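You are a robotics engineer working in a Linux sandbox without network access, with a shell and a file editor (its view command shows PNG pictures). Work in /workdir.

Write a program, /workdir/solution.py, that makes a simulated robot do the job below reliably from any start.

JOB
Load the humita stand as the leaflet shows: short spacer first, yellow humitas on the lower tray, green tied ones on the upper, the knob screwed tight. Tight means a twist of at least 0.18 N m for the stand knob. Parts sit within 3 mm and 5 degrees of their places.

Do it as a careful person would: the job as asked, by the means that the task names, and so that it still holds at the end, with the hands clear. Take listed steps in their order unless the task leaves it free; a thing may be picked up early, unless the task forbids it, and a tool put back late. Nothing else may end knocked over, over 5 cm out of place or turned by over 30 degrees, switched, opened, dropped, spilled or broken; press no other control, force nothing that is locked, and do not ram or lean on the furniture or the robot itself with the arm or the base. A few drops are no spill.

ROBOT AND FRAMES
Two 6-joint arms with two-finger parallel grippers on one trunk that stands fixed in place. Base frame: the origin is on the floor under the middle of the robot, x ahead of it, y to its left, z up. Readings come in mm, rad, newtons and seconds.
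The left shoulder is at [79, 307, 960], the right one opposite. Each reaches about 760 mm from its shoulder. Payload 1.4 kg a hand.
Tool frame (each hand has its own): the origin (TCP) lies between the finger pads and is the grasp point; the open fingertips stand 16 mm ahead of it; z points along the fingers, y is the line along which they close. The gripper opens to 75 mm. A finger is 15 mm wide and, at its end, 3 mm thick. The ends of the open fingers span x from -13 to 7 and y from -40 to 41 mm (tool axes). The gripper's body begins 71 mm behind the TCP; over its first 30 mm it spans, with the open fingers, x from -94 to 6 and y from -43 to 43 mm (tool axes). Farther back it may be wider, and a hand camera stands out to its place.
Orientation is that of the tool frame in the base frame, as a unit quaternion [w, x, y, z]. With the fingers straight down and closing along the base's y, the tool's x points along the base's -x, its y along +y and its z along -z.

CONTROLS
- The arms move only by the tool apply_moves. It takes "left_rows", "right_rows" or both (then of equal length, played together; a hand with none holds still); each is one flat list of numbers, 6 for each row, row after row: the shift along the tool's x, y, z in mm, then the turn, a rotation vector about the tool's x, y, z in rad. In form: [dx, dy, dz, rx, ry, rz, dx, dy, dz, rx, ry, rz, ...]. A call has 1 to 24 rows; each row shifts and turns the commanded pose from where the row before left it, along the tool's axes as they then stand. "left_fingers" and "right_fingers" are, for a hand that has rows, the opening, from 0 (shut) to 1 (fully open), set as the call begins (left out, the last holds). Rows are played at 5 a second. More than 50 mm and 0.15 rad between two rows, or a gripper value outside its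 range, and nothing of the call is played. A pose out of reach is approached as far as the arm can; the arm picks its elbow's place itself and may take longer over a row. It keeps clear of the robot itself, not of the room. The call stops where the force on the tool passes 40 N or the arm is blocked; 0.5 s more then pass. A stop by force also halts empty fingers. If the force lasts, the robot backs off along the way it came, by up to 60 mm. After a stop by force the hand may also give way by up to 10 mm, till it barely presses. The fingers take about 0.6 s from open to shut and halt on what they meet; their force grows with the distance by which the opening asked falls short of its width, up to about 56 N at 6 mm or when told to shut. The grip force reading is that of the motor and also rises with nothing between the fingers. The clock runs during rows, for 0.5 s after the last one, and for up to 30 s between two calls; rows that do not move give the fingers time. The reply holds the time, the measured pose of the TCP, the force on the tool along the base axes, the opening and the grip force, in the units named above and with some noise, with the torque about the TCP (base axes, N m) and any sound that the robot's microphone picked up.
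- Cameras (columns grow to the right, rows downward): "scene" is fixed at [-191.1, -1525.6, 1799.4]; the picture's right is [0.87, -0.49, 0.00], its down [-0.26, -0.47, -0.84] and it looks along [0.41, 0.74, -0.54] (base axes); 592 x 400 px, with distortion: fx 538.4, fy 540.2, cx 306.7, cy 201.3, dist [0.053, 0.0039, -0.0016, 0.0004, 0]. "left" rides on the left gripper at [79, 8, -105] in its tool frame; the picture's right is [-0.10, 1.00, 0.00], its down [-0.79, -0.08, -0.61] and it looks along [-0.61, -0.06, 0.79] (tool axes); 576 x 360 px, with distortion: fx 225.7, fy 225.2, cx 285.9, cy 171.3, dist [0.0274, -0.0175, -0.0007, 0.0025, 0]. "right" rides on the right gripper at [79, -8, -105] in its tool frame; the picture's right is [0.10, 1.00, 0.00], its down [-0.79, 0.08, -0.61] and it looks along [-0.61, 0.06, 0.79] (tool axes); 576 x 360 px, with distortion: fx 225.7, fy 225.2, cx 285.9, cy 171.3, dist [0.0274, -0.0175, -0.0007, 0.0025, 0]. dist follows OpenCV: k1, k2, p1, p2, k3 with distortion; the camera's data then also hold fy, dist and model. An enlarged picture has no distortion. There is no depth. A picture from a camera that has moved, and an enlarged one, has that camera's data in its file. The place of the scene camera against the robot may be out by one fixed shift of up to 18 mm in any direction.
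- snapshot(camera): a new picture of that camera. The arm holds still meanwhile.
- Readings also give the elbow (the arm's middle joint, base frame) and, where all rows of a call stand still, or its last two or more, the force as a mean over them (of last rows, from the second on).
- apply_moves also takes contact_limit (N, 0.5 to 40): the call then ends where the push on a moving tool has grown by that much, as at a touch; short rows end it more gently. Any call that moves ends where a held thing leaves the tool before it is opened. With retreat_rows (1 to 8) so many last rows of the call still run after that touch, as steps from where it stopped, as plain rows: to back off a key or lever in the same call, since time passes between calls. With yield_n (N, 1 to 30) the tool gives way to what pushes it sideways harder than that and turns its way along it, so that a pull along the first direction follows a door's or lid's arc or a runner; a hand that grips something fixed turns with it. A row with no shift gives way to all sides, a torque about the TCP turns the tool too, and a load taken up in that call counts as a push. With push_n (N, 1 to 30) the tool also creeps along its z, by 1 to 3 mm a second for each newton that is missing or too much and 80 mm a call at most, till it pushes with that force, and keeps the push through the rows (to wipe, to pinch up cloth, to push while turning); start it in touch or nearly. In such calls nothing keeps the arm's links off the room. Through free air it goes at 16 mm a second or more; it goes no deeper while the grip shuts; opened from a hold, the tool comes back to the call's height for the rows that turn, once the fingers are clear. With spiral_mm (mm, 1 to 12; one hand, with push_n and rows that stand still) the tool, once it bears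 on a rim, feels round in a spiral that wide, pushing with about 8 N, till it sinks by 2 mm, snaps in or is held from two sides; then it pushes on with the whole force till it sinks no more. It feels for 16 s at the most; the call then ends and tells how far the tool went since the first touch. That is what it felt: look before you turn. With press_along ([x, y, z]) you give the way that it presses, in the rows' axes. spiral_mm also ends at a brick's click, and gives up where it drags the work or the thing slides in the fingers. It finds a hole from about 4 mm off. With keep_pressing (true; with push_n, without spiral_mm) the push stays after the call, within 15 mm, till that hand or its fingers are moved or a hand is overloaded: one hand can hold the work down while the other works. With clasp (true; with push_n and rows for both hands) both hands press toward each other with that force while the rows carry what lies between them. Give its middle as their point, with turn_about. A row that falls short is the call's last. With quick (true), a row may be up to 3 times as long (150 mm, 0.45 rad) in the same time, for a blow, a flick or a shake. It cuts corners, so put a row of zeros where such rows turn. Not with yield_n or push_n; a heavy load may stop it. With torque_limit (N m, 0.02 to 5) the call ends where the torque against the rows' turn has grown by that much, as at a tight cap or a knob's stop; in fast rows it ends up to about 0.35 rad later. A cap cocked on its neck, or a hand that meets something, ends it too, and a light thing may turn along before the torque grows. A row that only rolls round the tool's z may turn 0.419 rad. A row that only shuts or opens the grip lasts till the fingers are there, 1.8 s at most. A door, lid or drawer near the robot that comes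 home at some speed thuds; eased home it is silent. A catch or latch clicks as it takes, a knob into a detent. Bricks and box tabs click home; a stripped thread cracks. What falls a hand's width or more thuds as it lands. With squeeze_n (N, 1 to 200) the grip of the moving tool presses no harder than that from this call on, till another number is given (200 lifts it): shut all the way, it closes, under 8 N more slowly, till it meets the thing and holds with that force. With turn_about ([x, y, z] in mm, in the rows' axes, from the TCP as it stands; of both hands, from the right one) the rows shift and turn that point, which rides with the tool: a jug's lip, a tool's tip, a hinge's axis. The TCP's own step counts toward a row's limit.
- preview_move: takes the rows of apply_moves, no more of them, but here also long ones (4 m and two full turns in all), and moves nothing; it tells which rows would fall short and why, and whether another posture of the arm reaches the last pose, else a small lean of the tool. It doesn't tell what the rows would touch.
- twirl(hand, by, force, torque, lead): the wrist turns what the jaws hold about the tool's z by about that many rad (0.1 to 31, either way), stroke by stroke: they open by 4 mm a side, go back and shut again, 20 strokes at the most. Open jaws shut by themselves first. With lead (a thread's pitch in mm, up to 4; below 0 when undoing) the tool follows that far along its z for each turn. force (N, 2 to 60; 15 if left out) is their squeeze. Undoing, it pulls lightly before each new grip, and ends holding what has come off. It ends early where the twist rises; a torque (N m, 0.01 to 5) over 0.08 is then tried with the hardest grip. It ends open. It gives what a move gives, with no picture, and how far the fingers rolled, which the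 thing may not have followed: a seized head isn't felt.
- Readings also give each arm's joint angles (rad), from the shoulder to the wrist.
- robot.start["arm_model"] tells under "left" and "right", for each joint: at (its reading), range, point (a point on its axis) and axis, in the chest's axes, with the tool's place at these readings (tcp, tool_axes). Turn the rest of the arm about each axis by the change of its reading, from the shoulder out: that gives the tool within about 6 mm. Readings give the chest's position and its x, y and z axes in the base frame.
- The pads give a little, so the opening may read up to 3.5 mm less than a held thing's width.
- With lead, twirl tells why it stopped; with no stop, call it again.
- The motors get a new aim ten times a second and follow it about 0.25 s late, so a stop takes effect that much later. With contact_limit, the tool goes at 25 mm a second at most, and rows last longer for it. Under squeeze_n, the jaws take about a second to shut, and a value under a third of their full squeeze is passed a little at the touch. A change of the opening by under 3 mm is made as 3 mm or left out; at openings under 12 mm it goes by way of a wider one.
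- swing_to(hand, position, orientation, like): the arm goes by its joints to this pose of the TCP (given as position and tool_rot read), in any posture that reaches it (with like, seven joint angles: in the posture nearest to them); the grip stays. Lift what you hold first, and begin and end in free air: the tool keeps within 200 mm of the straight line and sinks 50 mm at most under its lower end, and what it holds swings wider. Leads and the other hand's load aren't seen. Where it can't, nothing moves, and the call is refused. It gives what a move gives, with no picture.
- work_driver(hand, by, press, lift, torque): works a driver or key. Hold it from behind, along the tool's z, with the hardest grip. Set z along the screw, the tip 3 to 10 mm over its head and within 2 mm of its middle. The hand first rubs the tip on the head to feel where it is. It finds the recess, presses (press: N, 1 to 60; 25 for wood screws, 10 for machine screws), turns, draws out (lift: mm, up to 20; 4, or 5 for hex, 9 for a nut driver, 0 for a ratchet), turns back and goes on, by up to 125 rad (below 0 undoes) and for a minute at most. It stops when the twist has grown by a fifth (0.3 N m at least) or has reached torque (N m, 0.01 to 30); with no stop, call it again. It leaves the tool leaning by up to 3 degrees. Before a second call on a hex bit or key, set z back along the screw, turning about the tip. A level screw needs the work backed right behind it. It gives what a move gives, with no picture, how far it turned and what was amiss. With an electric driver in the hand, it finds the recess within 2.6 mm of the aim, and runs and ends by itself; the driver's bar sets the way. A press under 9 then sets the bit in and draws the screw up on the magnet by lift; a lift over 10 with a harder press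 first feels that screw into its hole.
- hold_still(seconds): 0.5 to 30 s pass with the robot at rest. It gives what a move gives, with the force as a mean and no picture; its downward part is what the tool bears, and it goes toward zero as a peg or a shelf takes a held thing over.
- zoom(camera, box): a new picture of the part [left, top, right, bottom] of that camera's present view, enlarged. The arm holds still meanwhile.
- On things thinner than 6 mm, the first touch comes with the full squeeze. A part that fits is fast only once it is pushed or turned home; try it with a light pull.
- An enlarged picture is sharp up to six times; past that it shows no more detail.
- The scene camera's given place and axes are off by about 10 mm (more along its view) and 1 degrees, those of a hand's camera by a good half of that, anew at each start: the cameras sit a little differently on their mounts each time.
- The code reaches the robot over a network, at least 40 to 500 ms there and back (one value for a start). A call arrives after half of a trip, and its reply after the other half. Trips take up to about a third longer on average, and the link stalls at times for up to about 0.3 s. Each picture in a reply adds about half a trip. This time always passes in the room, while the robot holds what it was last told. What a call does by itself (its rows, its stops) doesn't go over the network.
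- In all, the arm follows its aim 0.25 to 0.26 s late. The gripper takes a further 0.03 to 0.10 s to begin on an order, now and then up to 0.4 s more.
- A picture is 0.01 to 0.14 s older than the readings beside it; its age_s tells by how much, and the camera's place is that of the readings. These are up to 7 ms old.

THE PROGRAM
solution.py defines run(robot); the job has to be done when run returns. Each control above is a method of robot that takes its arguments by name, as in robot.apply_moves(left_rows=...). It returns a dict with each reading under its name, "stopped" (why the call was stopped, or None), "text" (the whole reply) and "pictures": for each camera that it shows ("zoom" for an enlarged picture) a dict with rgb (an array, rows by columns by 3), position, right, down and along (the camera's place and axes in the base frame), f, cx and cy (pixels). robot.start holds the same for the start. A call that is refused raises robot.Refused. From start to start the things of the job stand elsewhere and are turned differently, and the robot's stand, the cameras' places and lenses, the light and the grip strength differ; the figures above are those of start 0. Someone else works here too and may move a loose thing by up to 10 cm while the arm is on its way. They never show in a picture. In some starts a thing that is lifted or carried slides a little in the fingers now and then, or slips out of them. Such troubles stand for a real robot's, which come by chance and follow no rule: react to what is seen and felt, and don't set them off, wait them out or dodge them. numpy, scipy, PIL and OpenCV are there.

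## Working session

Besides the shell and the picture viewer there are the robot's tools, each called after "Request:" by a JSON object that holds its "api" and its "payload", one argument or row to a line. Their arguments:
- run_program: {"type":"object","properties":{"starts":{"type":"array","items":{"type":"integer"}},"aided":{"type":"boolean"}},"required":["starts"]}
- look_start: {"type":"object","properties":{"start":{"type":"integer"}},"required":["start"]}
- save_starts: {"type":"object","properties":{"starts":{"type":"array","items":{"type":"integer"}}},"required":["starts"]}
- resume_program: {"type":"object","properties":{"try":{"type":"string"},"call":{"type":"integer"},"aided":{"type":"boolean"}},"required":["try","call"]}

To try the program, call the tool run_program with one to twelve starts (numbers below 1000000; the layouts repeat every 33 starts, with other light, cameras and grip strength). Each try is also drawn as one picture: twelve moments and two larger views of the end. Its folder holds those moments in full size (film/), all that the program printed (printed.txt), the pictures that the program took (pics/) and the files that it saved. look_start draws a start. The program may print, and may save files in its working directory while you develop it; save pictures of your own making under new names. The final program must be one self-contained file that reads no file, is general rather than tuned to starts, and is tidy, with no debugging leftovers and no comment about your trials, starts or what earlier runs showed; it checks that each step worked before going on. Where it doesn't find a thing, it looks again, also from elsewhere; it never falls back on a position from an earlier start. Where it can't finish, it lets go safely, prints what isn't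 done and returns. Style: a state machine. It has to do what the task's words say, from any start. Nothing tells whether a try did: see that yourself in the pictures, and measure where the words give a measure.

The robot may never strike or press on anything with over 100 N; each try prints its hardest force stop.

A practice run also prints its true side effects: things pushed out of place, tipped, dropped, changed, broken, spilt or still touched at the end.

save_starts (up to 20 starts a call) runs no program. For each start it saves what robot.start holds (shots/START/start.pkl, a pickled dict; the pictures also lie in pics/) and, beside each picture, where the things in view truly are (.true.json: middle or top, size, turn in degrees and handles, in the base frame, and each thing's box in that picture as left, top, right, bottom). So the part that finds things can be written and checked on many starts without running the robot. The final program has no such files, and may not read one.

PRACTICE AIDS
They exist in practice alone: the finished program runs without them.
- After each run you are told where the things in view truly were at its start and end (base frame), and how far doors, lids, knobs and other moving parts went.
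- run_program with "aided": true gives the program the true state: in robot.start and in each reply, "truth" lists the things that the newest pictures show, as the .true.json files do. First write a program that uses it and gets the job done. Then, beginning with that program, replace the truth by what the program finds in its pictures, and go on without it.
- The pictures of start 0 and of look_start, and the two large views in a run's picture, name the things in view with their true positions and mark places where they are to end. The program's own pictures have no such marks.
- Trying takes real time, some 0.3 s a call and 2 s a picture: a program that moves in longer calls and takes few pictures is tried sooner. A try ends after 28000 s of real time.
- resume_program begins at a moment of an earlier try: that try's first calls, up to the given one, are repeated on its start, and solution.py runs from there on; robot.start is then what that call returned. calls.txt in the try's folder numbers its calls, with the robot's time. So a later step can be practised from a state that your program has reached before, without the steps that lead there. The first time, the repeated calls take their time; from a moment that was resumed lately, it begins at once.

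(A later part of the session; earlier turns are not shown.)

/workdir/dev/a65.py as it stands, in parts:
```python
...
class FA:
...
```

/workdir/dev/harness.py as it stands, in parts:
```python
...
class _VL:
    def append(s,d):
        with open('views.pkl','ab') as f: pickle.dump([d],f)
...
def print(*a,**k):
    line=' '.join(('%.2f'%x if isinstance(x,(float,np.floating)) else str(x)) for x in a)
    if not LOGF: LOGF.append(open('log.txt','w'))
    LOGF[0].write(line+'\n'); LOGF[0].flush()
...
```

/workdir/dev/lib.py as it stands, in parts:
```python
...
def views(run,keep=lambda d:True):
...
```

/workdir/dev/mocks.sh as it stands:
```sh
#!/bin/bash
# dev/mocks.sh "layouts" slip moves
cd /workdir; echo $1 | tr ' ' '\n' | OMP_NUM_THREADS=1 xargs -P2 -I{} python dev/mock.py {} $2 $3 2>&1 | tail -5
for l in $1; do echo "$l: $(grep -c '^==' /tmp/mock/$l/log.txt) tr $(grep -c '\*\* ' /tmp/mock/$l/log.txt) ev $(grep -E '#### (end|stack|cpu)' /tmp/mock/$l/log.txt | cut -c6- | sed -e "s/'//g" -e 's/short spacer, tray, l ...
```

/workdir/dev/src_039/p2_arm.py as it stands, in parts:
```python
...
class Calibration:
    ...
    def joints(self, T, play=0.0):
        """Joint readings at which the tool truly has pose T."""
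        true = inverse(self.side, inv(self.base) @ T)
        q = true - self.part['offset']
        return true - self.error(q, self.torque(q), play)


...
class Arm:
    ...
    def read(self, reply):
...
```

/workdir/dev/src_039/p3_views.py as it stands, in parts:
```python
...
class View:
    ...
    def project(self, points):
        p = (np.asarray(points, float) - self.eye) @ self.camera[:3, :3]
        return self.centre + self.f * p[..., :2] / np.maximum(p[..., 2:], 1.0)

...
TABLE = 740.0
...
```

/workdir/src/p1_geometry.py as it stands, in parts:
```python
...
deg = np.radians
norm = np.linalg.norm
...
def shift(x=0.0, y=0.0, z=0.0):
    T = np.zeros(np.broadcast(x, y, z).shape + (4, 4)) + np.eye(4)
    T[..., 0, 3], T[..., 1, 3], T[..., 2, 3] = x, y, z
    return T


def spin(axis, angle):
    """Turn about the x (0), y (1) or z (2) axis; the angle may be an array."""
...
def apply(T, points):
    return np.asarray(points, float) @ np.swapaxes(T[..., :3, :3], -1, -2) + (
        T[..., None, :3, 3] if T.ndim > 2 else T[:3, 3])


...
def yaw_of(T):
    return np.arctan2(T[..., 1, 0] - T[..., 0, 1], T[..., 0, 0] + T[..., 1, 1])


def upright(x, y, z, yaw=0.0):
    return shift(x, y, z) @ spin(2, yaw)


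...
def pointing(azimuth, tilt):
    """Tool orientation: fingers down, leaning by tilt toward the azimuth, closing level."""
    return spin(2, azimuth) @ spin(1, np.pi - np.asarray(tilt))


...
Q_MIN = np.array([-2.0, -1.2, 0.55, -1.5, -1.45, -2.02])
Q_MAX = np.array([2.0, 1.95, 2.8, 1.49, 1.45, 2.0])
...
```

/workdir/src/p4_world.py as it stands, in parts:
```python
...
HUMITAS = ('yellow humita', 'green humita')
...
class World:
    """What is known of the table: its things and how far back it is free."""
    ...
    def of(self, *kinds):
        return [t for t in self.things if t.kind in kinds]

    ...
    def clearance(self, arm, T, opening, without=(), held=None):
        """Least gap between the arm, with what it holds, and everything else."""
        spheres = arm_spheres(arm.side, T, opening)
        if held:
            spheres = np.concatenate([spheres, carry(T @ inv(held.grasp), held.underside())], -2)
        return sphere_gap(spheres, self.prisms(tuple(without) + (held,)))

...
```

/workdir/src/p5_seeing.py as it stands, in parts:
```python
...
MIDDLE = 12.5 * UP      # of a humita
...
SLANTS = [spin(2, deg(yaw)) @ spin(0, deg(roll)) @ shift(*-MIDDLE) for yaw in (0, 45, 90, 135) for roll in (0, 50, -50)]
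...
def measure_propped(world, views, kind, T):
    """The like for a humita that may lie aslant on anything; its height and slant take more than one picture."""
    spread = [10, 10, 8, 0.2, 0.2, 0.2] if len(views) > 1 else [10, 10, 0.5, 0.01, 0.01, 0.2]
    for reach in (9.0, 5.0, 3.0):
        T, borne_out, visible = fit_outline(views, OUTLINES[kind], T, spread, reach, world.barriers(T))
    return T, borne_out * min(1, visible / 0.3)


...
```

```bash
cd /workdir; cat > dev/b4.py <<'EOF'
exec(open('/workdir/dev/lib.py').read())
A=views('041_start129',lambda d:d['who'][0]=='locate_propped')
def show(T): return '%s ypr %s'%((apply(T,(0,0,12.5))-(0,0,740)).round(0),np.degrees(Rotation.from_matrix(T[:3,:3]).as_euler('ZYX')).round(0))
for k in range(0,len(A),3):
    N=A[k:k+3]; w=N[0].world
    h=min(w.of(*HUMITAS),key=lambda t:sum(norm(v.project(apply(t.pose,MIDDLE))-v.size/2) for v in N))
    T,b=measure_propped(w,N,h.kind,h.pose); print(N[0].n,h.kind,show(h.pose),'->',show(T),'%.2f'%b)
    t0=time.time()
    res=[measure_propped(w,N,h.kind,g) for g in upright(*apply(h.pose,MIDDLE),yaw_of(h.pose))@SLANTS]
    for T,b in sorted(res,key=lambda r:-r[1])[:3]: print('      ',show(T),'%.2f'%b)
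    print('      %.1f s'%(time.time()-t0))
EOF
python dev/b4.py; grep -n "things\|propped" runs/041_start129/log.txt | cut -c1-330
```

```text
171 green humita [ 501. -276.   29.] ypr [76. 12. -3.] -> [ 500. -277.   30.] ypr [77. 11.  0.] 0.99
       [ 500. -277.   30.] ypr [77. 11.  0.] 0.99
       [ 500. -277.   30.] ypr [77. 11.  1.] 0.99
       [ 500. -277.   30.] ypr [77. 11.  1.] 0.99
      0.4 s
268 yellow humita [ 456. -323.   41.] ypr [58. -6. -6.] -> [ 454. -323.   43.] ypr [57. -4. -7.] 1.00
       [ 454. -323.   43.] ypr [57. -4. -7.] 1.00
       [ 454. -323.   43.] ypr [57. -4. -7.] 1.00
       [ 454. -323.   43.] ypr [57. -4. -7.] 1.00
      0.4 s
323 yellow humita [ 462. -338.   43.] ypr [11.  5. -2.] -> [ 460. -339.   44.] ypr [11.  5.  1.] 0.99
       [ 460. -339.   44.] ypr [11.  5.  2.] 1.00
       [ 460. -339.   44.] ypr [11.  5.  1.] 0.99
       [ 460. -339.   44.] ypr [11.  5.  1.] 0.99
      0.4 s
376 yellow humita [586. 251.  23.] ypr [25. -2. -1.] -> [587. 252.  24.] ypr [25. -2.  1.] 1.00
       [587. 252.  24.] ypr [25. -2.  1.] 1.00
       [587. 252.  24.] ypr [25. -2.  1.] 1.00
       [587. 252.  24.] ypr [25. -2.  1.] 1.00
      0.4 s
455 green humita [ 457. -426.   19.] ypr [ 1. -6. 15.] -> [ 456. -426.   20.] ypr [ 2. -1.  1.] 0.95
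       [ 456. -426.   20.] ypr [ 2. -1.  1.] 0.97
       [ 456. -426.   20.] ypr [ 2. -1.  1.] 0.95
       [ 456. -426.   20.] ypr [ 2. -1.  2.] 0.95
      0.4 s
519 green humita [ 437. -452.   13.] ypr [104. -17. -34.] -> [ 437. -450.   14.] ypr [106. -18. -30.] 0.66
       [ 438. -450.   15.] ypr [109. -17. -29.] 0.66
       [ 437. -450.   13.] ypr [104. -17. -22.] 0.64
       [ 438. -448.   20.] ypr [-98.  26.  13.] 0.55
      0.4 s
2:  things bo(455,144) bo(460,-372) tr(660,228) tr(670,-333) fo(690,-65) ye(394,74) ye(410,-63) ye(535,421) ye(425,249) gr(425,-543) gr(458,-426) gr(458,-331) kn(510,-111) lo(399,-143) sh(543,-18) gr^16(501,-279) missing [] spot None
4:  propped [ 501.2 -276.3  768.5] [76.1 12.  -3.2] -> [ 499.6 -276.8  769.6] [76.9 11.4  0.6] (np.float64(0.9835164835164835), np.float64(0.8666666666666667)) swehu 511,-273,769 -105 15 | swehu 468,-328,758 -5  | swehu 468,-423,758 -176  | swehu 436,-540,756 -165 9
33:  things bo(455,144) bo(460,-370) tr(670,-333) tr(660,228) fo(690,-65) ye(394,74) ye(425,249) gr(473,-239) gr(458,-426) kn(511,-111) lo(399,-143) sh(544,-18) ye^10(587,251) ye^29(458,-323) missing ['green humita'] spot None
35:  propped [ 455.9 -323.2  781.4] [57.7 -5.7 -5.7] -> [ 454.  -322.8  783. ] [56.5 -5.  -4.9] (np.float64(1.0), np.float64(0.9666666666666667)) chehu 466,-319,783 -125 5 | chehu 593,255,764 -156  | chehu 398,76,756 89 15 | chehu 433,252,758 -97 
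44:  things bo(455,144) bo(460,-368) tr(670,-333) tr(659,228) fo(690,-65) ye(394,74) ye(425,249) gr(473,-239) kn(511,-111) lo(399,-143) sh(543,-18) ye^10(587,251) ye^30(461,-338) missing ['green humita'] spot None
46:  propped [ 461.5 -337.7  782.7] [11.3  4.8 -1.7] -> [ 460.3 -338.3  783. ] [10.6  4.3  0.8] (np.float64(1.0), np.float64(0.9952380952380953)) chehu 472,-335,783 -170 5 | chehu 593,255,764 -156  | chehu 398,76,756 89 15 | chehu 433,252,758 -97 
55:  things bo(455,144) bo(461,-369) tr(670,-333) tr(660,228) fo(690,-65) ye(394,74) ye(425,249) ye(457,-378) gr(474,-239) gr(461,-332) kn(511,-110) lo(399,-143) sh(543,-18) ye^10(587,251) missing ['green humita'] spot None
57:  propped [586.4 251.1 762.8] [24.6 -1.8 -0.5] -> [586.6 251.5 763.8] [24.8 -1.6  1.2] (np.float64(1.0), np.float64(1.0)) chehu 469,-375,758 175  | chehu 593,255,764 -156  | chehu 398,76,756 89 15 | chehu 433,252,758 -97 
65:  things bo(455,144) bo(461,-369) tr(670,-333) tr(660,228) fo(690,-65) ye(394,74) ye(515,358) ye(425,249) ye(457,-378) gr(474,-239) gr(461,-331) kn(511,-111) lo(399,-143) sh(543,-18) missing ['green humita'] spot None
66:  things bo(455,144) bo(460,-369) tr(670,-333) tr(660,229) fo(690,-65) ye(392,74) ye(515,359) ye(425,250) ye(457,-377) gr(474,-239) gr(461,-331) kn(511,-111) lo(399,-143) sh(544,-18) gr^7(458,-423) missing ['green humita'] spot None
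68:  propped [ 457.2 -426.2  759.2] [ 1.3 -5.9 15.2] -> [ 456.6 -426.   759.7] [ 2.3 -1.6  0.6] (np.float64(0.9444444444444444), np.float64(0.6857142857142857)) swehu 483,-237,758 179  | swehu 471,-328,758 -5  | swehu 469,-423,758 -176  | swehu 469,-457,768 -179 57
72:  things bo(455,144) bo(461,-369) tr(670,-333) tr(660,228) fo(690,-65) ye(515,359) ye(393,74) ye(425,249) ye(457,-378) gr(474,-239) gr(461,-332) kn(511,-110) lo(399,-143) sh(543,-18) missing ['green humita'] spot None
73:  things bo(454,144) bo(461,-369) tr(660,229) tr(669,-333) fo(690,-65) ye(515,359) ye(392,74) ye(425,250) ye(457,-377) gr(474,-239) gr(461,-332) kn(511,-111) lo(398,-143) sh(543,-18) gr^3(443,-447) missing ['green humita'] spot None
75:  propped [ 436.6 -451.5  752.7] [104.  -16.5 -33.5] -> [ 437.  -450.   753.5] [106.3 -17.4 -28.8] (np.float64(0.640625), np.float64(0.6095238095238096)) swehu 483,-237,758 179  | swehu 471,-328,758 -5  | swehu 469,-423,758 -176  | swehu 469,-457,768 -179 57
84:  things bo(455,144) bo(464,-368) tr(660,228) tr(670,-333) fo(690,-65) ye(515,359) ye(393,74) ye(425,249) ye(461,-374) gr(475,-238) gr(463,-329) gr(463,-464) gr(470,-418) kn(511,-110) lo(399,-143) sh(543,-18) missing [] spot None
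```

```bash
cd /workdir; ls runs | grep -E "start(4|37|70|103|136|13|46|79|112|145)$"; grep -n "####\|==\|Trouble" runs/038_start103/log.txt | cut -c1-150 | head -40; ls runs/038_start103/*.pkl | head -30; cat dev/a65.py; (dev/mocks.sh "4 30" 0.03 0.01)
```

```text
029_start4
031_start4
032_start4
034_start70
034_start79
038_start103
038_start112
038_start145
039_start136
1:#### call 0 t=0 real 0 cpu 0 calibrate
3:#### call 77 t=116 real 197 cpu 12 survey
5:#### call 102 t=142 real 270 cpu 38 choose
6:== aside green humita right tilt 10 cost 0.8 from [ 430.8 -156.4  745. ] to [ 455. -525.  740.] yaw -15
13:#### call 121 t=198 real 355 cpu 39 choose
14:== aside yellow humita right tilt 15 cost 1.0 from [484.5 -23.1 741.9] to [ 545. -480.  740.] yaw -30
21:#### call 139 t=229 real 415 cpu 40 choose
22:== aside long spacer right tilt 25 cost 0.6 from [535.  -87.7 739.5] to [ 545. -240.  740.] yaw -30
30:#### call 156 t=256 real 463 cpu 42 choose
31:== foot right tilt 45 cost 0.1 from [643.1 -63.  740. ] to [538. -64. 740.] yaw -14
37:#### call 174 t=288 real 525 cpu 44 choose
39:== short spacer left tilt 50 cost 0.3 from [692.1  74.1 739.8] to [538.5 -62.5 754. ] yaw -28
52:Trouble: the short spacer sticks on the rod
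53:#### call 205 t=357 real 683 cpu 45 recover
55:#### call 211 t=368 real 707 cpu 45 survey
59:#### call 242 t=404 real 776 cpu 55 choose
61:== short spacer left tilt 50 cost 0.4 from [692.9  70.8 739.9] to [525.4 -46.1 754. ] yaw -12
77:#### call 277 t=480 real 919 cpu 56 choose
78:#### call 277 t=480 real 919 cpu 57 draw_in
79:== sweep knob left [770.7  85.6] to [690.  -32.1] 25
81:#### call 285 t=503 real 957 cpu 57 survey
85:#### call 316 t=539 real 1016 cpu 62 choose
86:#### end call 316 t=539 real 1016 done False troubles 1
runs/038_start103/ck_0000.pkl
runs/038_start103/ck_0077.pkl
runs/038_start103/ck_0102.pkl
runs/038_start103/ck_0112.pkl
runs/038_start103/ck_0121.pkl
runs/038_start103/ck_0130.pkl
runs/038_start103/ck_0139.pkl
runs/038_start103/ck_0148.pkl
runs/038_start103/ck_0156.pkl
runs/038_start103/ck_0163.pkl
runs/038_start103/ck_0174.pkl
runs/038_start103/ck_0188.pkl
runs/038_start103/ck_0205.pkl
runs/038_start103/ck_0211.pkl
runs/038_start103/ck_0242.pkl
runs/038_start103/ck_0261.pkl
runs/038_start103/ck_0277.pkl
runs/038_start103/ck_0285.pkl
runs/038_start103/ck_0316.pkl
runs/038_start103/end_0316.pkl
runs/038_start103/views.pkl
__name__='x'
exec(open('/workdir/dev/lay.py').read())
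import time
class FA:
    def __init__(s,side,far=0):
        s.side=side; x=np.zeros(len(Calibration.SPREAD)); x[3]=-far/15; s.cal=Calibration(side,x); s.held=None; s.weight=0; s.failures=[]
    reaches=Arm.reaches; leant=Arm.leant
TR=[]
_n=Plan.next
def nx(s):
    try: r=_n(s)
    except Trouble as e: TR.append('!'+str(e)); raise
    t,f=r; TR.append(f"{'' if f else '~'}{t.thing.kind[:2]}{t.arm.side[0].upper()}{'SWEEP%.0f'%remoteness(t.target[:2,3]) if isinstance(t,Sweep) else ''}:{t.cost:.1f}"); return r
Plan.next=nx
_r=rehearse
def rehearse(w,arms,spot,limit):
    TR.clear(); t0=time.time(); c=_r(w,arms,spot,limit); print('  ',spot[:2,3],'%.0f %.1fs'%(c,time.time()-t0),' '.join(TR),flush=True); return c
for n in map(int,sys.argv[2:]):
    print(n); choose_spot(layout(n),[FA('right',float(sys.argv[1])),FA('left',float(sys.argv[1]))])
4: 21 tr 1 ev end call 824 t=1586 real 118 done True troubles 1 stack [ALL] [y36 0.6, y36 0.5, y36 0.6, y36 0.3, g102 0.6, g102 0.1, g102 0.2, g102 0.3] knob [22] cpu 117 rss 301
 1 the tray is not in the hand
30: 24 tr 3 ev end call 912 t=1718 real 104 done True troubles 3 stack [ALL] [y36 0.2, y36 0.5, y36 0.9, y36 0.2, g102 0.6, g102 0.4, g102 0.2, g102 0.4] knob [25] cpu 103 rss 297
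 1 the knob is not in the hand; 1 the tray is not where it was; 1 the yellow humita is not where it was
```

```bash
cd /workdir; for r in 038_start112 038_start145 034_start79; do echo $r; grep -n "####\|==\|Trouble\|things\|unsettled\|send stop\|meas" runs/$r/log.txt | cut -c1-260 | head -44; done; ls runs/038_start112
```

```text
038_start112
1:#### call 0 t=0 real 0 cpu 0 calibrate
3:#### call 76 t=121 real 209 cpu 11 survey
4:  things bo(509,131) bo(519,-413) tr(724,-498) tr(737,110) fo(729,-224) ye(483,-40) ye(505,111) ye(513,189) ye(522,305) gr(521,-557) gr(519,-294) gr(517,-372) gr(515,-450) kn(583,-176) lo(792,-114) sh(696,-96) missing [] spot None
5:#### call 102 t=152 real 299 cpu 47 choose
6:== aside yellow humita left tilt 25 cost 1.2 from [483.  -40.4 742.9] to [485. 390. 740.] yaw -165
7:  meas 104 [-1.  -0.8  0.8] [-0.4  2.2 -1.3] 1.00
8:  meas 107 [ 0.7 -0.1 -0.3] [ 0.9 -0.5  0.6] 0.87
12:  meas 123 [-1.2  2.4 -0. ] [-0.  -0.   2.4] 1.00
13:#### call 123 t=217 real 393 cpu 48 choose
14:== aside knob right tilt 25 cost 0.6 from [ 582.9 -176.2  739.8] to [ 605. -330.  740.] yaw -15
15:  meas 126 [-1.4 -0.4 -0. ] [ 0.1 -0.   0. ] 0.75
16:  meas 129 [-1.7  0.9  0. ] [ 0. -0.  0.] 0.67
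21:  meas 142 [-1.5 -0.4 -0.3] [ 0.  -0.1  0. ] 0.86
22:#### call 142 t=246 real 448 cpu 49 choose
23:== foot right tilt 55 cost 0.3 from [ 729.3 -224.3  739.8] to [ 490. -112.  740.] yaw -20
24:  meas 144 [ 1.2 -0.3  0.2] [ 0.2  0.3 -0. ] 0.97
25:  meas 147 NONE 0.00
26:  meas 149 [-0.1  0.4 -0. ] [-0.   0.1  0. ] 0.97
27:  meas 152 NONE 0.00
29:  meas 163 [ 1.4 -2.3  0.4] [ 0.2 -0.4  0. ] 0.96
31:#### call 167 t=293 real 537 cpu 51 choose
33:== short spacer right tilt 50 cost 0.5 from [695.6 -95.8 739.6] to [ 490.7 -112.3  754. ] yaw -4
34:  meas 173 [1.7 1.1 0.5] [ 0. -0.  0.] 1.00
35:  meas 176 [-1.7 -1.8 -0.1] [ 0.  0. -0.] 0.96
45:#### call 194 t=345 real 639 cpu 53 choose
47:== tray left tilt 55 cost 2.4 from [737.  109.7 740.1] to [ 491.7 -112.5  776. ] yaw -20
48:  meas 202 [-0.2 -0.8  0. ] [-0.2  0.3 10.5] 140
50:  meas 205 [0.8 0.6 0. ] [0.  0.  0.2] 95
60:#### call 230 t=409 real 780 cpu 54 choose
61:== yellow humita right tilt 50 cost 1.5 from [505.3 111.2 745.8] to [ 560.9 -137.1  779.5] yaw -110
62:  meas 233 [-1.1 -0.1  0.3] [ 0.2 -0.2  0.6] 1.00
63:  meas 236 [ 3.9 -1.7 -0.6] [-0.1 -0.   0.3] 1.00
70:  unsettled 253 [0.7 0.9 1.4] [ 0.6  0.  -0.1] q [0.13, 0.89, 1.43, 0.37, -0.75, -0.87] lag [ -2.3  39.7  16.4 -12.4  28.3 -16.1]
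76:#### call 262 t=463 real 900 cpu 56 choose
77:== yellow humita right tilt 30 cost 1.1 from [ 562.8 -134.7  776. ] to [ 560.5 -136.4  779.2] yaw -109
79:  meas 265 [-0.4 -0.2  0. ] [-1.1 -0.7 -0.7] 1.00
92:#### call 295 t=506 real 976 cpu 57 choose
93:== yellow humita left tilt 30 cost 0.2 from [522.2 305.  744.7] to [514.9 -41.4 779.4] yaw -19
94:  meas 298 [ 1.6  1.1 -0.3] [ 2.  -1.2 -0.4] 1.00
95:  meas 301 [-0.2 -0.5  0.7] [-0.6  0.3  0.1] 1.00
106:#### call 327 t=558 real 1071 cpu 58 choose
107:== yellow humita left tilt 45 cost 0.6 from [488.5 389.3 740. ] to [ 466.  -182.7  778.8] yaw 161
108:  meas 330 [-0.4 -0.3  0. ] [-0.   0.   0.1] 1.00
109:  meas 333 [ 2.4  0.1 -0.8] [-0.  -0.  -0.1] 1.00
038_start145
1:#### call 0 t=0 real 0 cpu 0 calibrate
3:#### call 78 t=134 real 224 cpu 11 survey
4:  things bo(509,130) bo(519,-413) tr(724,-499) tr(738,109) fo(730,-225) ye(521,304) ye(513,188) ye(483,-41) ye(505,111) gr(519,-294) gr(522,-558) gr(517,-372) gr(515,-450) kn(580,-177) lo(792,-114) sh(695,-96) missing [] spot None
5:#### call 103 t=166 real 307 cpu 42 choose
6:== aside yellow humita left tilt 25 cost 1.2 from [483.2 -40.5 743.1] to [485. 390. 740.] yaw -165
7:  meas 105 [-0.7  1.   0.2] [ 1.4  1.6 -1.2] 1.00
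8:  meas 108 [ 0.  -0.2  0.9] [ 0.7  2.9 -1.4] 0.77
12:  meas 121 [-2.8 -1.   0.1] [ 0.   0.1 -0.1] 1.00
13:#### call 121 t=229 real 391 cpu 43 choose
14:== aside knob right tilt 40 cost 1.0 from [ 580.5 -177.4  739.8] to [590.  30. 740.] yaw 15
15:  meas 124 [ 0.3  0.4 -0. ] [-0.   0.1 -0. ] 0.76
16:  meas 127 [-0.3  0.3 -0.2] [-0.   0.1 -0. ] 0.80
20:  meas 141 [-1.6 -1.1 -0.3] [ 0. -0. -0.] 0.84
21:#### call 141 t=265 real 449 cpu 45 choose
22:== foot right tilt 55 cost 0.3 from [ 729.7 -224.6  740. ] to [ 490. -112.  740.] yaw -20
23:  meas 143 [1.5 1.1 0. ] [0.1 0.4 0. ] 0.96
24:  meas 146 NONE 0.00
25:  meas 148 [-0.8 -0.1 -0.3] [0.  0.3 0. ] 0.96
26:  meas 151 NONE 0.00
28:  meas 166 [ 0.1 -2.5  0.3] [ 0.1 -0.3  0. ] 0.96
30:#### call 170 t=318 real 543 cpu 47 choose
32:== short spacer right tilt 50 cost 0.5 from [695.5 -96.  739.9] to [ 490.1 -111.5  754. ] yaw -5
33:  meas 176 [-0.4  0.   0.1] [ 0.  0. -0.] 1.00
35:  meas 179 [-0.4 -1.4 -0.1] [ 0.  0. -0.] 0.99
47:#### call 199 t=381 real 675 cpu 48 choose
49:== tray left tilt 55 cost 2.4 from [737.8 108.8 740.3] to [ 490. -112.  776.] yaw -19
50:  meas 207 [-0.3 -0.4  0. ] [-0.1  0.2 10.5] 177
51:  meas 210 [0.2 0.2 0. ] [0.  0.  0.1] 121
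52:  unsettled 217 [ 0.5 -0.3  1.9] [-0.2  0.4  0. ] q [-0.32, 1.4, 0.65, 0.15, -0.19, -0.12] lag [-5.2 32.5 -9.5  5.8 -7.2 -7.3]
62:#### call 235 t=449 real 808 cpu 50 choose
63:== yellow humita right tilt 50 cost 1.5 from [504.7 110.8 746.2] to [ 559.5 -136.1  778.9] yaw -110
64:  meas 238 [-1.  -0.8 -0.1] [ 0.3 -0.2  0.7] 1.00
65:  meas 241 [ 3.5 -0.8 -0.5] [-0.1 -0.1  0.5] 1.00
76:#### call 264 t=503 real 914 cpu 51 choose
77:== yellow humita right tilt 25 cost 1.1 from [ 561.  -137.8  775.8] to [ 559.5 -136.2  779.2] yaw -110
79:  meas 267 [ 0.5 -1.   0.6] [-2.1  0.6  0.1] 1.00
92:#### call 297 t=554 real 1005 cpu 53 choose
93:== yellow humita left tilt 30 cost 0.2 from [488.2 392.1 740.1] to [514.4 -41.2 779.1] yaw 160
94:  meas 300 [ 0.  -0.5 -0. ] [ 0. -0.  0.] 1.00
95:  meas 303 [ 0.7  0.7 -0.2] [-0.   0.2 -0. ] 1.00
107:#### call 333 t=614 real 1122 cpu 54 choose
108:== yellow humita left tilt 45 cost 0.6 from [521.5 304.4 745.8] to [ 464.8 -181.7  779.3] yaw -20
109:  meas 336 [ 1.9  1.  -1.6] [-2.3 -1.5 -0.6] 1.00
110:  meas 339 [-0.2 -0.1  0.4] [4.3 1.2 0.5] 1.00
034_start79
1:#### call 0 t=0 real 0 cpu 0 calibrate
3:#### call 76 t=132 real 227 cpu 12 survey
4:  things bo(508,127) bo(518,-413) tr(737,109) tr(725,-499) fo(730,-225) ye(483,-41) ye(505,111) ye(522,304) ye(513,188) gr(519,-294) gr(521,-558) gr(515,-451) gr(517,-372) kn(581,-176) lo(792,-114) sh(696,-96) missing [] spot None
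5:#### call 101 t=165 real 319 cpu 39 choose
6:== aside yellow humita left tilt 25 cost 1.2 from [482.9 -40.9 743.7] to [485. 390. 740.] yaw -165
7:  meas 103 NONE 0.02
8:  meas 105 NONE 0.02
9:Trouble: the yellow humita is not where it was
10:#### call 105 t=199 real 361 cpu 40 recover
11:#### call 107 t=204 real 367 cpu 40 survey
12:  things bo(511,152) bo(518,-413) tr(736,110) tr(725,-499) fo(730,-224) ye(521,305) ye(505,111) ye(512,188) ye(501,-139) gr(519,-295) gr(521,-558) gr(517,-373) gr(515,-451) kn(582,-175) lo(792,-114) sh(696,-96) missing [] spot [ 490. -112.]
13:#### call 132 t=236 real 485 cpu 84 choose
14:== aside yellow humita right tilt 30 cost 1.4 from [ 501.  -139.2  739.5] to [ 635. -330.  740.] yaw -15
15:  meas 134 [ 0.7 -0.3  0.4] [0.1 0.1 0.1] 1.00
17:  meas 137 [-2.5 -0.1 -0.2] [-0.1  0.   0. ] 1.00
21:  meas 150 [ 0.1 -1.  -0.2] [-0.  -0.1  1.2] 0.97
22:#### call 150 t=299 real 576 cpu 84 choose
23:== aside knob right tilt 25 cost 1.1 from [ 581.6 -175.5  740. ] to [ 455. -630.  740.] yaw -60
24:  meas 152 [-1.3 -1.7 -0.2] [ 0.  -0.1 -0. ] 0.64
26:  meas 155 [-1.1 -0.3 -0.1] [0.  0.1 0. ] 0.63
31:  meas 170 [ 2.8  2.  -0.1] [ 0.  -0.1 -0. ] 0.76
32:#### call 170 t=333 real 627 cpu 86 choose
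33:== foot right tilt 55 cost 0.3 from [ 729.8 -224.4  739.9] to [490. -96. 740.] yaw -17
34:  meas 172 [-0.3 -2.3 -0. ] [0.2 0.4 0. ] 0.97
35:  meas 175 NONE 0.00
36:  meas 177 [2.3 2.2 0.1] [0.  0.1 0. ] 0.96
37:  meas 180 NONE 0.00
39:  meas 191 [-2.6 -1.9  0.4] [ 0.2 -0.3  0. ] 0.96
41:#### call 195 t=383 real 696 cpu 88 choose
43:== short spacer right tilt 50 cost 0.5 from [695.5 -95.6 739.8] to [487.8 -95.5 754. ] yaw -3
44:  meas 201 [ 0.1 -0.1  0.3] [-0.   0.1  0. ] 1.00
45:  meas 204 [-1.8 -1.8 -0.1] [ 0.  0. -0.] 0.98
57:#### call 228 t=449 real 797 cpu 89 choose
59:== tray left tilt 55 cost 2.4 from [736.5 109.6 740.3] to [488.7 -96.  776. ] yaw -18
60:  meas 236 [ 1.1 -1.5  0. ] [-0.2  0.3 10.4] 179
62:  meas 239 [0.1 0.9 0. ] [0.  0.  0.2] 100
72:#### call 259 t=512 real 895 cpu 91 choose
73:== yellow humita right tilt 30 cost 0.2 from [ 634.1 -330.7  739.8] to [ 558.  -119.3  779. ] yaw 71
74:  meas 262 [ 0.7 -0.3  0. ] [ 0.  -0.  -0.2] 0.97
75:  meas 265 [ 0.4  0.  -0.1] [-0.   0.1 -0.6] 0.99
85:  send stop 282 right hand out of reach, approached as far as the  q [0.27, 1.02, 1.01, 0.87, -0.42, -0.91] c []
87:  meas 287 [-0.2  0.5 -0.3] [ 4.5 -0.5  0. ] 1.00
89:#### call 287 t=557 real 965 cpu 92 choose
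90:== yellow humita left tilt 25 cost 0.1 from [521.  304.6 745.8] to [511.1 -25.  779. ] yaw -18
calls.txt
ck_0000.pkl
ck_0076.pkl
ck_0102.pkl
ck_0114.pkl
ck_0123.pkl
ck_0133.pkl
ck_0142.pkl
ck_0154.pkl
ck_0167.pkl
ck_0180.pkl
ck_0194.pkl
ck_0212.pkl
ck_0230.pkl
ck_0240.pkl
ck_0262.pkl
ck_0277.pkl
ck_0295.pkl
ck_0308.pkl
ck_0327.pkl
ck_0338.pkl
ck_0361.pkl
ck_0375.pkl
ck_0393.pkl
ck_0409.pkl
ck_0417.pkl
ck_0419.pkl
ck_0452.pkl
ck_0454.pkl
ck_0488.pkl
ck_0490.pkl
ck_0524.pkl
end_0524.pkl
film
film.png
log.txt
pics
printed.txt
solution.py
views.pkl
```

```bash
cd /workdir; tail -22 runs/038_start112/log.txt | cut -c1-260; sed -n 1,155p src/p1*
```

```text
  tray 452 [-0.9 -0.2 -0.2] [ 0.  -0.1 -0.1] 102 z 35.2 tilt 0.0
  things bo(509,131) bo(519,-413) tr*(490,-112) fo*(490,-112) ye*(464,-182) ye*(559,-137) ye*(420,-86) ye*(513,-42) sh*(490,-112) tr(725,-498) gr(520,-294) gr(521,-558) gr(517,-372) gr(515,-450) kn(601,-329) lo(792,-114) missing [] spot [ 490.5 -112.4]
#### call 452 t=760 real 1425 cpu 66 choose
Trouble: no way to move the long spacer
#### call 452 t=760 real 1426 cpu 66 recover
#### call 454 t=767 real 1433 cpu 66 survey
  tray 482 [0.8 0.2 0.4] [-0.   0.1 -0. ] 95 z 35.6 tilt 0.0
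  tray 484 [-0.8 -0.4 -0.6] [-0.1  0.  -0. ] 90 z 35.0 tilt 0.1
  tray 486 [0.8 0.2 0.5] [ 0.1 -0.   0. ] 98 z 35.5 tilt 0.1
  tray 488 [-0.8  0.2 -0.1] [ 0.  -0.1 -0. ] 100 z 35.4 tilt 0.0
  things bo(509,131) bo(519,-413) tr*(490,-112) fo*(490,-112) ye*(464,-182) ye*(559,-137) ye*(420,-86) ye*(513,-42) sh*(490,-112) tr(725,-498) gr(519,-294) gr(517,-372) gr(521,-557) gr(515,-450) kn(601,-329) lo(792,-113) missing [] spot [ 489.8 -112.1]
#### call 488 t=811 real 1515 cpu 70 choose
Trouble: no way to move the long spacer
#### call 488 t=811 real 1515 cpu 70 recover
#### call 490 t=818 real 1525 cpu 70 survey
  tray 518 [0.9 0.2 0.4] [0. 0. 0.] 95 z 35.8 tilt 0.0
  tray 520 [-1.1 -0.2 -0.9] [-0.2  0.1  0. ] 88 z 34.9 tilt 0.2
  tray 522 [1.1 0.2 0.8] [ 0.1 -0.   0. ] 101 z 35.7 tilt 0.1
  tray 524 [-0.8 -0.2 -0.5] [ 0. -0. -0.] 88 z 35.2 tilt 0.0
  things bo(509,131) bo(519,-413) tr*(490,-112) fo*(490,-112) ye*(464,-182) ye*(559,-137) ye*(420,-86) ye*(513,-42) sh*(490,-112) tr(725,-499) gr(520,-294) gr(521,-558) gr(517,-373) gr(515,-450) kn(601,-329) lo(792,-114) missing [] spot [ 489.9 -111.9]
#### call 524 t=862 real 1608 cpu 74 choose
#### end call 524 t=862 real 1608 done False troubles 3
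"""Load the humita stand: short spacer, tray, yellow humitas, long spacer, tray, green humitas, knob.

Lengths are in mm, angles in rad, forces in N. Poses are 4 x 4 matrices in the base frame.
"""
import collections
import copy
import functools
import itertools

import cv2
import numpy as np
from scipy.optimize import least_squares
from scipy.spatial import cKDTree
from scipy.spatial.transform import Rotation

# ---------------------------------------------------------------- poses

deg = np.radians
norm = np.linalg.norm
UP = np.array([0.0, 0.0, 1.0])


def pose(position=(0, 0, 0), turn=(0, 0, 0)):
    """Pose from a position and a rotation vector."""
    T = np.eye(4)
    T[:3, :3] = cv2.Rodrigues(np.array(turn, float))[0]
    T[:3, 3] = position
    return T


def shift(x=0.0, y=0.0, z=0.0):
    T = np.zeros(np.broadcast(x, y, z).shape + (4, 4)) + np.eye(4)
    T[..., 0, 3], T[..., 1, 3], T[..., 2, 3] = x, y, z
    return T


def spin(axis, angle):
    """Turn about the x (0), y (1) or z (2) axis; the angle may be an array."""
    T = np.zeros(np.shape(angle) + (4, 4)) + np.eye(4)
    i, j = (axis + 1) % 3, (axis + 2) % 3
    T[..., i, i] = T[..., j, j] = np.cos(angle)
    T[..., j, i] = np.sin(angle)
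    T[..., i, j] = -np.sin(angle)
    return T


def inv(T):
    return np.linalg.inv(T)


def apply(T, points):
    return np.asarray(points, float) @ np.swapaxes(T[..., :3, :3], -1, -2) + (
        T[..., None, :3, 3] if T.ndim > 2 else T[:3, 3])


def turn_of(T):
    return Rotation.from_matrix(T[..., :3, :3]).as_rotvec()


def yaw_of(T):
    return np.arctan2(T[..., 1, 0] - T[..., 0, 1], T[..., 0, 0] + T[..., 1, 1])


def upright(x, y, z, yaw=0.0):
    return shift(x, y, z) @ spin(2, yaw)


def level(T):
    return upright(T[0, 3], T[1, 3], T[2, 3], yaw_of(T))


def pointing(azimuth, tilt):
    """Tool orientation: fingers down, leaning by tilt toward the azimuth, closing level."""
    return spin(2, azimuth) @ spin(1, np.pi - np.asarray(tilt))


def heading(vector):
    return np.arctan2(vector[..., 1], vector[..., 0])


def wrap(angle, period=2 * np.pi):
    return (angle + period / 2) % period - period / 2


def ring(radius, z=0.0, count=48):
    a = np.arange(count) * 2 * np.pi / count
    return np.c_[radius * np.cos(a), radius * np.sin(a), np.full(count, z)]


def grid(*axes):
    """All combinations of the axes' values, as one flat array for each axis."""
    return [g.ravel() for g in np.meshgrid(*axes, indexing='ij')]


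# ---------------------------------------------------------------- kinematics
# Joints: azimuth, shoulder, elbow, wrist pitch, wrist yaw, roll; the same signs on both arms.

SIGN = {'left': 1, 'right': -1}
UPPER, FORE, WRIST, ELBOW_BEND = 264.0, 252.25, 74.0, 0.24
WRIST_IN_TOOL = np.array([-44.04, 0.0, -166.3])
PINCH = np.array([-1.0, 0.0, 9.0])      # the middle of the fingertips' pads, in the tool's frame
Q_MIN = np.array([-2.0, -1.2, 0.55, -1.5, -1.45, -2.02])
Q_MAX = np.array([2.0, 1.95, 2.8, 1.49, 1.45, 2.0])
COMMAND_MIN, COMMAND_MAX = Q_MIN - (0, 0, 0.22, 0.03, 0.05, 0.03), Q_MAX + (0, 0.05, 0.1, 0.03, 0.05, 0.04)


def shoulder(side):
    return np.array([60.0, 300.0 * SIGN[side], 960.0])


def chain(side, q):
    """Frames of the six joints and of the tool."""
    q = np.moveaxis(np.asarray(q, float), -1, 0)
    frames = [shift(*shoulder(side)) @ spin(2, q[0])]
    frames.append(frames[-1] @ shift(x=20) @ spin(1, q[1]))
    frames.append(frames[-1] @ shift(z=UPPER) @ spin(1, q[2] - ELBOW_BEND))
    frames.append(frames[-1] @ shift(z=FORE) @ spin(1, q[3] + ELBOW_BEND))
    frames.append(frames[-1] @ shift(z=WRIST) @ spin(0, q[4]))
    frames.append(frames[-1] @ spin(2, q[5]))
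    return frames + [frames[-1] @ shift(*-WRIST_IN_TOOL)]


def forward(side, q):
    return chain(side, q)[-1]


def inverse(side, T):
    """Joints for a tool pose; a pose beyond reach gives an elbow angle below its range."""
    w = T[..., :3, 3] + T[..., :3, :3] @ WRIST_IN_TOOL - shoulder(side)
    azimuth = np.arctan2(w[..., 1], w[..., 0])
    M = spin(2, -azimuth) @ T
    pitch = np.arctan2(M[..., 0, 2], M[..., 2, 2]) % (2 * np.pi)
    r = np.hypot(w[..., 0], w[..., 1]) - 20 - WRIST * np.sin(pitch)
    z = w[..., 2] - WRIST * np.cos(pitch)
    c = (r * r + z * z - UPPER ** 2 - FORE ** 2) / (2 * UPPER * FORE)
    bend = np.arccos(np.clip(c, -1, 0.995))
    lift = np.arctan2(r, z) - np.arctan2(FORE * np.sin(bend), UPPER + FORE * np.cos(bend))
    return np.stack([azimuth, lift, bend + ELBOW_BEND - c * (c > 0.995), pitch - lift - bend - ELBOW_BEND,
                     -np.arcsin(np.clip(M[..., 1, 2], -1, 1)), np.arctan2(M[..., 1, 0], M[..., 1, 1])], -1)


def jacobian(side, q, point=(0, 0, 0)):
    """Shift (rows 0-2) of a point of the tool, and turn (rows 3-5), for each joint's motion."""
    frames = chain(side, q)
    tip = frames[-1][..., :3, :3] @ np.array(point, float) + frames[-1][..., :3, 3]
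    axes = [F[..., :3, k] for F, k in zip(frames, (2, 1, 1, 1, 0, 2))]
    return np.stack([np.concatenate([np.cross(a, tip - F[..., :3, 3]), a], -1)
                     for F, a in zip(frames, axes)], -1)


def joint_room(q):
    """Least distance of the joints from the ends of their ranges."""
    return np.minimum(q - Q_MIN, Q_MAX - q).min(-1)
```

View /workdir/runs/038_start112/film.png

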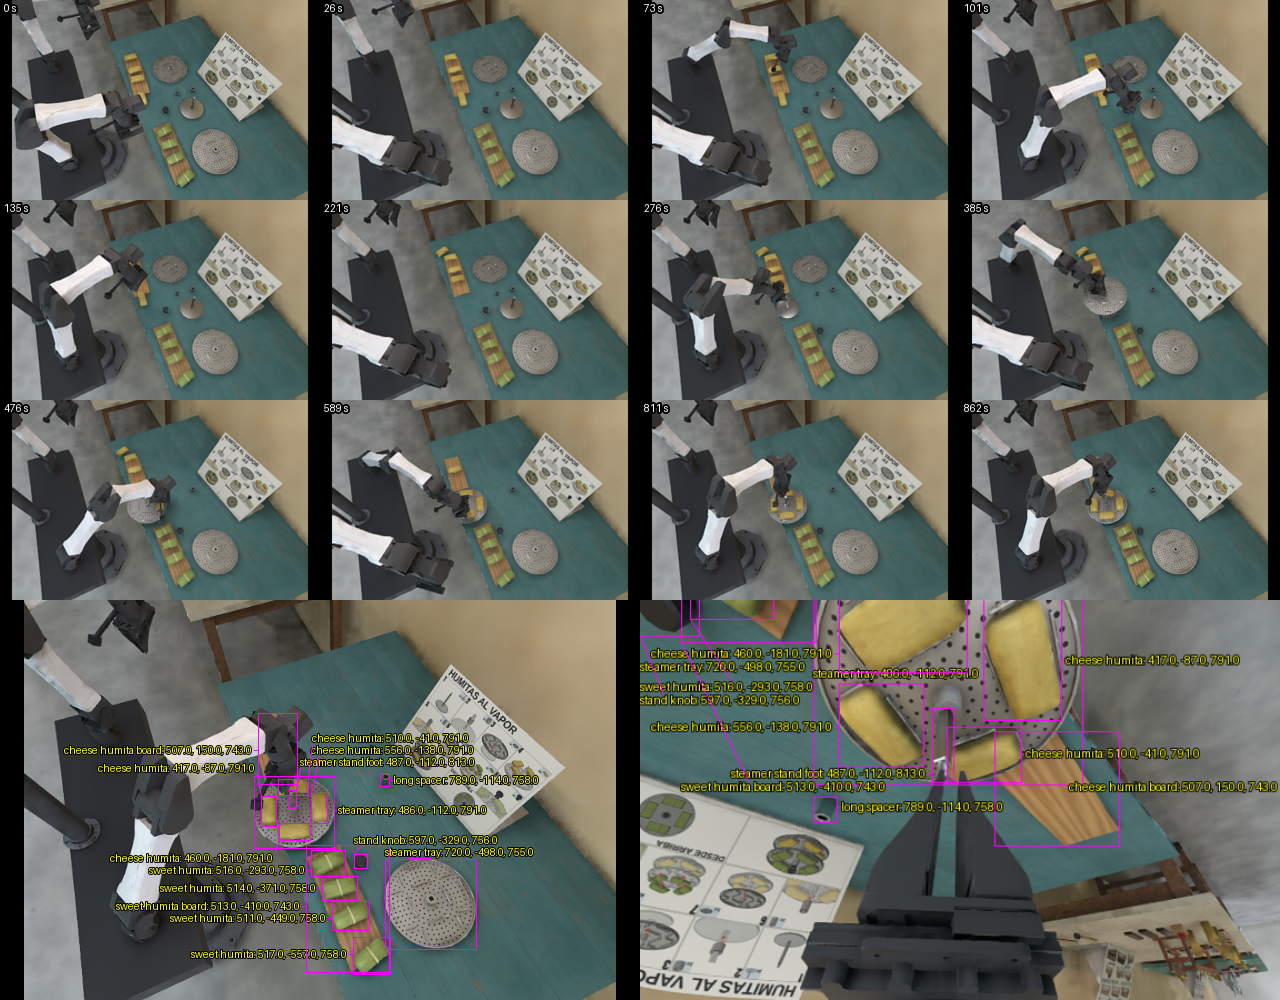

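```bash
cd /workdir; sed -n 1,135p src/p2*; cat > dev/b5.py <<'EOF'
exec(open('/workdir/dev/a65.py').read().split("for n in map")[0])
arm=FA('right')
w=World(back=900)
for lim in (0.42,0.36,0.3):
  best=[]
  for sense,tilt,roll,h in itertools.product((1,-1),range(60,95,2),range(40,116,5),(10,16,22,28)):
    hand=shift(y=-12*sense,z=h)@pointing(0,deg(tilt))@spin(2,sense*deg(roll))@shift(-7,38.5*sense,-16)
    rs=np.arange(700,790,1.)
    P=upright(60+rs,-300+0*rs,TABLE,0*rs)@shift(x=1.5)@hand
    q=arm.cal.joints(P); c=w.clearance(arm,P,75)
    ok=(q[:,2]>lim)&(c>4)&(np.delete(np.minimum(q-Q_MIN,Q_MAX-q),2,-1).min(-1)>0)
    if ok.any(): best.append((rs[ok].max(),sense,tilt,roll,h,round(float(c[ok][-1]))))
  print(lim,[max(b for b in best if b[4]==h) for h in (10,16,22,28)])
EOF
python dev/b5.py; python dev/a65.py 0 13 | cut -c1-250
```

```text
# ---------------------------------------------------------------- the arm's true pose

CAMERA_MOUNT = {'left': pose((79.3, 7.7, -104.2), (-0.496, -0.548, 1.602)),
                'right': pose((79.1, -7.7, -104.0), (-0.533, -0.484, 1.4155))}
STIFFNESS = np.array([80, 80, 80, 10, 10, 10.0])                 # N m / rad
FRICTION = np.array([5.5, 7, 7.5, 10.8, 11, 10.5]) * 1e-3        # lag of a moving joint without load
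FRICTION_GROWTH = np.array([0, 1.7, 1.7, 8, 8, 0]) * 1e-3        # and for each N m that it bears
DROOP = np.array([0, 3.4, 3.3, -1, 0, 0]) * 1e-3
BACKLASH = np.array([2.7, 1.5, 0.8, 1.4, 1.8, 0.9]) * 1e-3
MOST_SAG = 62.0                                                  # a greater lead of the command counts as a blocked arm
HEAVY = 2.0                                                      # from this weight on, a load bends the arm much
MID_POSTURE = np.array([0, 0.7, 1.3, 0.9, 0, 0])


class Calibration:
    """How the true tool and camera poses follow from an arm's joint readings."""

    PARTS = dict(base_turn=[0.015] * 3, base_shift=[15.0] * 3, mount_turn=[0.012] * 3,
                 mount_shift=[4.0] * 3, offset=[1e-4] + [0.045] * 5, gain=[0.005] * 5 + [0.001],
                 sag=[1e-6, 0.001, 0.001, 0.01, 0.01, 0.003], backlash=[0.0005] * 6)
    SPREAD = np.concatenate(list(PARTS.values()))

    def __init__(self, side, x=None):
        self.side = side
        self.x = np.zeros(len(self.SPREAD)) if x is None else x
        ends = np.cumsum([len(v) for v in self.PARTS.values()])
        self.part = dict(zip(self.PARTS, np.split(self.x * self.SPREAD, ends[:-1])))
        centre = shoulder(side) + (400, 0, -150)
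        self.base = pose(centre + self.part['base_shift'], self.part['base_turn']) @ shift(*-centre)
        self.mount = pose(self.part['mount_shift'], self.part['mount_turn']) @ CAMERA_MOUNT[side]

    def torque(self, q):
        """Rough torque of the arm's own weight at each joint."""
        hand = -0.009 * jacobian(self.side, q, (-34, 0, -96))[..., 2, :]
        fore = 2.5 * np.sin(q[..., 1] + q[..., 2] - ELBOW_BEND)
        hand[..., 1] += fore + 6.2 * np.sin(q[..., 1])
        hand[..., 2] += fore
        return hand

    def error(self, q, torque, play):
        p = self.part
        return (p['offset'] + p['gain'] * (q - MID_POSTURE) + p['sag'] * torque
                - (BACKLASH + p['backlash']) * play)

    def tool(self, q, play=0.0, torque=None):
        torque = self.torque(q) if torque is None else torque
        return self.base @ forward(self.side, q + self.error(q, torque, play))

    def joints(self, T, play=0.0):
        """Joint readings at which the tool truly has pose T."""
        true = inverse(self.side, inv(self.base) @ T)
        q = true - self.part['offset']
        return true - self.error(q, self.torque(q), play)


# ---------------------------------------------------------------- moving an arm

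class Trouble(Exception):
    """A step did not work out as it should."""


class Unseen(Trouble):
    """A thing does not show where it should."""


class Cramped(Trouble):
    """There is too little room for what is to be done."""


def play_after(play, path):
    """Where the joints sit in their backlash once they have gone this way."""
    for step in np.diff(path, axis=0):
        play = np.clip(play + step / np.maximum(BACKLASH, 0.002), -1, 1)
    return play


class Arm:
    """Joint-space control of one soft arm, with its friction and the sag under a load made good."""

    def __init__(self, robot, side):
        self.robot, self.side = robot, side
        self.cal = Calibration(side)
        self.q = None
        self.play = np.zeros(6)             # where each joint sits in its backlash, -1 to 1
        self.weight = 0.0                   # of what the hand holds
        self.push = np.zeros(3)             # the force that the hand is to exert besides
        self.held = None
        self.opening = 75.0
        self.failures = []                  # tool poses of the grasps that have not led to their end
        self.samples, self.table_colour = [], None      # pictures of the table, and its colour in them
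        self.read(robot.start)
        self.command = self.q.copy()
        self.anchored = False               # whether the robot's own aim is known to equal the command

    def read(self, reply):
        side, s = self.side, SIGN[self.side]
        j = reply[side + '_joint angles']
        q = np.array([-s * j[0], j[1], j[3], j[4], -s * (j[5] - np.pi / 2), -s * j[6]])
        J = jacobian(side, q)[:3]
        miss = reply[side + '_position'] - forward(side, q)[:3, 3]
        q += J.T @ np.linalg.solve(J @ J.T + 200.0 ** 2 * np.eye(3), miss)
        if self.q is not None:
            self.play = play_after(self.play, [self.q, q])
        self.q = q
        self.force = np.array(reply[side + '_contact_force'])
        self.moment = np.array(reply[side + '_moment'])
        self.width = reply[side + '_gripper_width']
        self.clock = reply['clock']
        self.reply = reply

    @property
    def tool(self):
        return self.cal.tool(self.q, self.play)

    def load(self, q):
        """Torque at each joint from the push, and from as much of the held weight as the arm can bear."""
        J = jacobian(self.side, q)[..., :3, :] * 1e-3
        give = norm(J @ (J[..., 2, :] / STIFFNESS)[..., None], axis=-2) * 1e3
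        return -np.minimum(self.weight, MOST_SAG / give) * J[..., 2, :] - self.push @ J

    def sag(self, q):
        """What the command needs beyond the joints' angles to hold them there, friction apart."""
        return -self.load(q) / STIFFNESS - DROOP

    def friction(self, q):
        return FRICTION + FRICTION_GROWTH * np.abs(self.cal.torque(q) + self.load(q))

    @property
    def lag(self):
        """How far the command is ahead of the joints, beyond what the load explains."""
        return self.command - self.q - self.sag(self.q)

    def anchor(self):
        """Give the arm an absolute aim, so that the commanded pose is known from here on."""
        aim = np.clip(self.command if self.anchored else self.q + self.sag(self.q), COMMAND_MIN, COMMAND_MAX)
0.42 [(np.float64(762.0), -1, 80, 60, 10, 4), (np.float64(766.0), -1, 84, 60, 16, 5), (np.float64(768.0), -1, 88, 60, 22, 6), (np.float64(771.0), -1, 88, 55, 28, 4)]
0.36 [(np.float64(763.0), -1, 80, 60, 10, 4), (np.float64(767.0), -1, 84, 60, 16, 5), (np.float64(770.0), -1, 88, 60, 22, 6), (np.float64(772.0), -1, 88, 55, 28, 4)]
0.3 [(np.float64(764.0), -1, 80, 55, 10, 5), (np.float64(767.0), -1, 84, 65, 16, 4), (np.float64(770.0), -1, 88, 60, 22, 6), (np.float64(772.0), -1, 88, 55, 28, 4)]
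13
   [ 498. -104.] 84 3.9s ~yeL:1.2 ~knR:0.4 foR:0.2 shR:0.2 ~loRSWEEP740:7.8 trL:2.6 ~loRSWEEP727:6.2 ~loLSWEEP667:3.2 yeR:1.1 yeL:0.2 yeL:0.6 yeL:0.2 loL:0.3 trR:2.5 grR:0.3 grR:0.2 grR:0.0 grR:0.1 knR:0.0
   [546. -96.] 997 5.5s ~yeL:1.4 ~knR:0.4 ~shR:0.7 foR:0.2 shR:0.0 ~loRSWEEP740:7.8 trL:2.6 yeR:1.1 yeL:0.3 yeL:0.8 yeL:0.9 !no way to move the long spacer
   [ 522. -144.] 995 4.0s ~yeR:1.0 ~grR:1.0 ~knR:0.3 foR:0.2 shR:0.4 ~loRSWEEP740:7.8 ~loRSWEEP715:6.5 ~loRSWEEP668:3.2 trR:2.5 yeR:0.3 yeL:0.4 yeR:1.0 yeL:2.7 loL:3.9 trL:2.6 grR:0.4 grR:0.3
   [ 570. -136.] 995 5.4s ~yeR:1.3 ~knR:0.4 ~shR:0.7 foR:0.2 shR:0.0 ~loRSWEEP740:7.8 ~loRSWEEP705:6.1 ~loR:8.8 trR:2.5 yeR:0.7 yeL:0.6 yeR:1.0 ~yeL:0.5 yeR:0.1 loR:0.0 trL:2.7 grR:0.9
```

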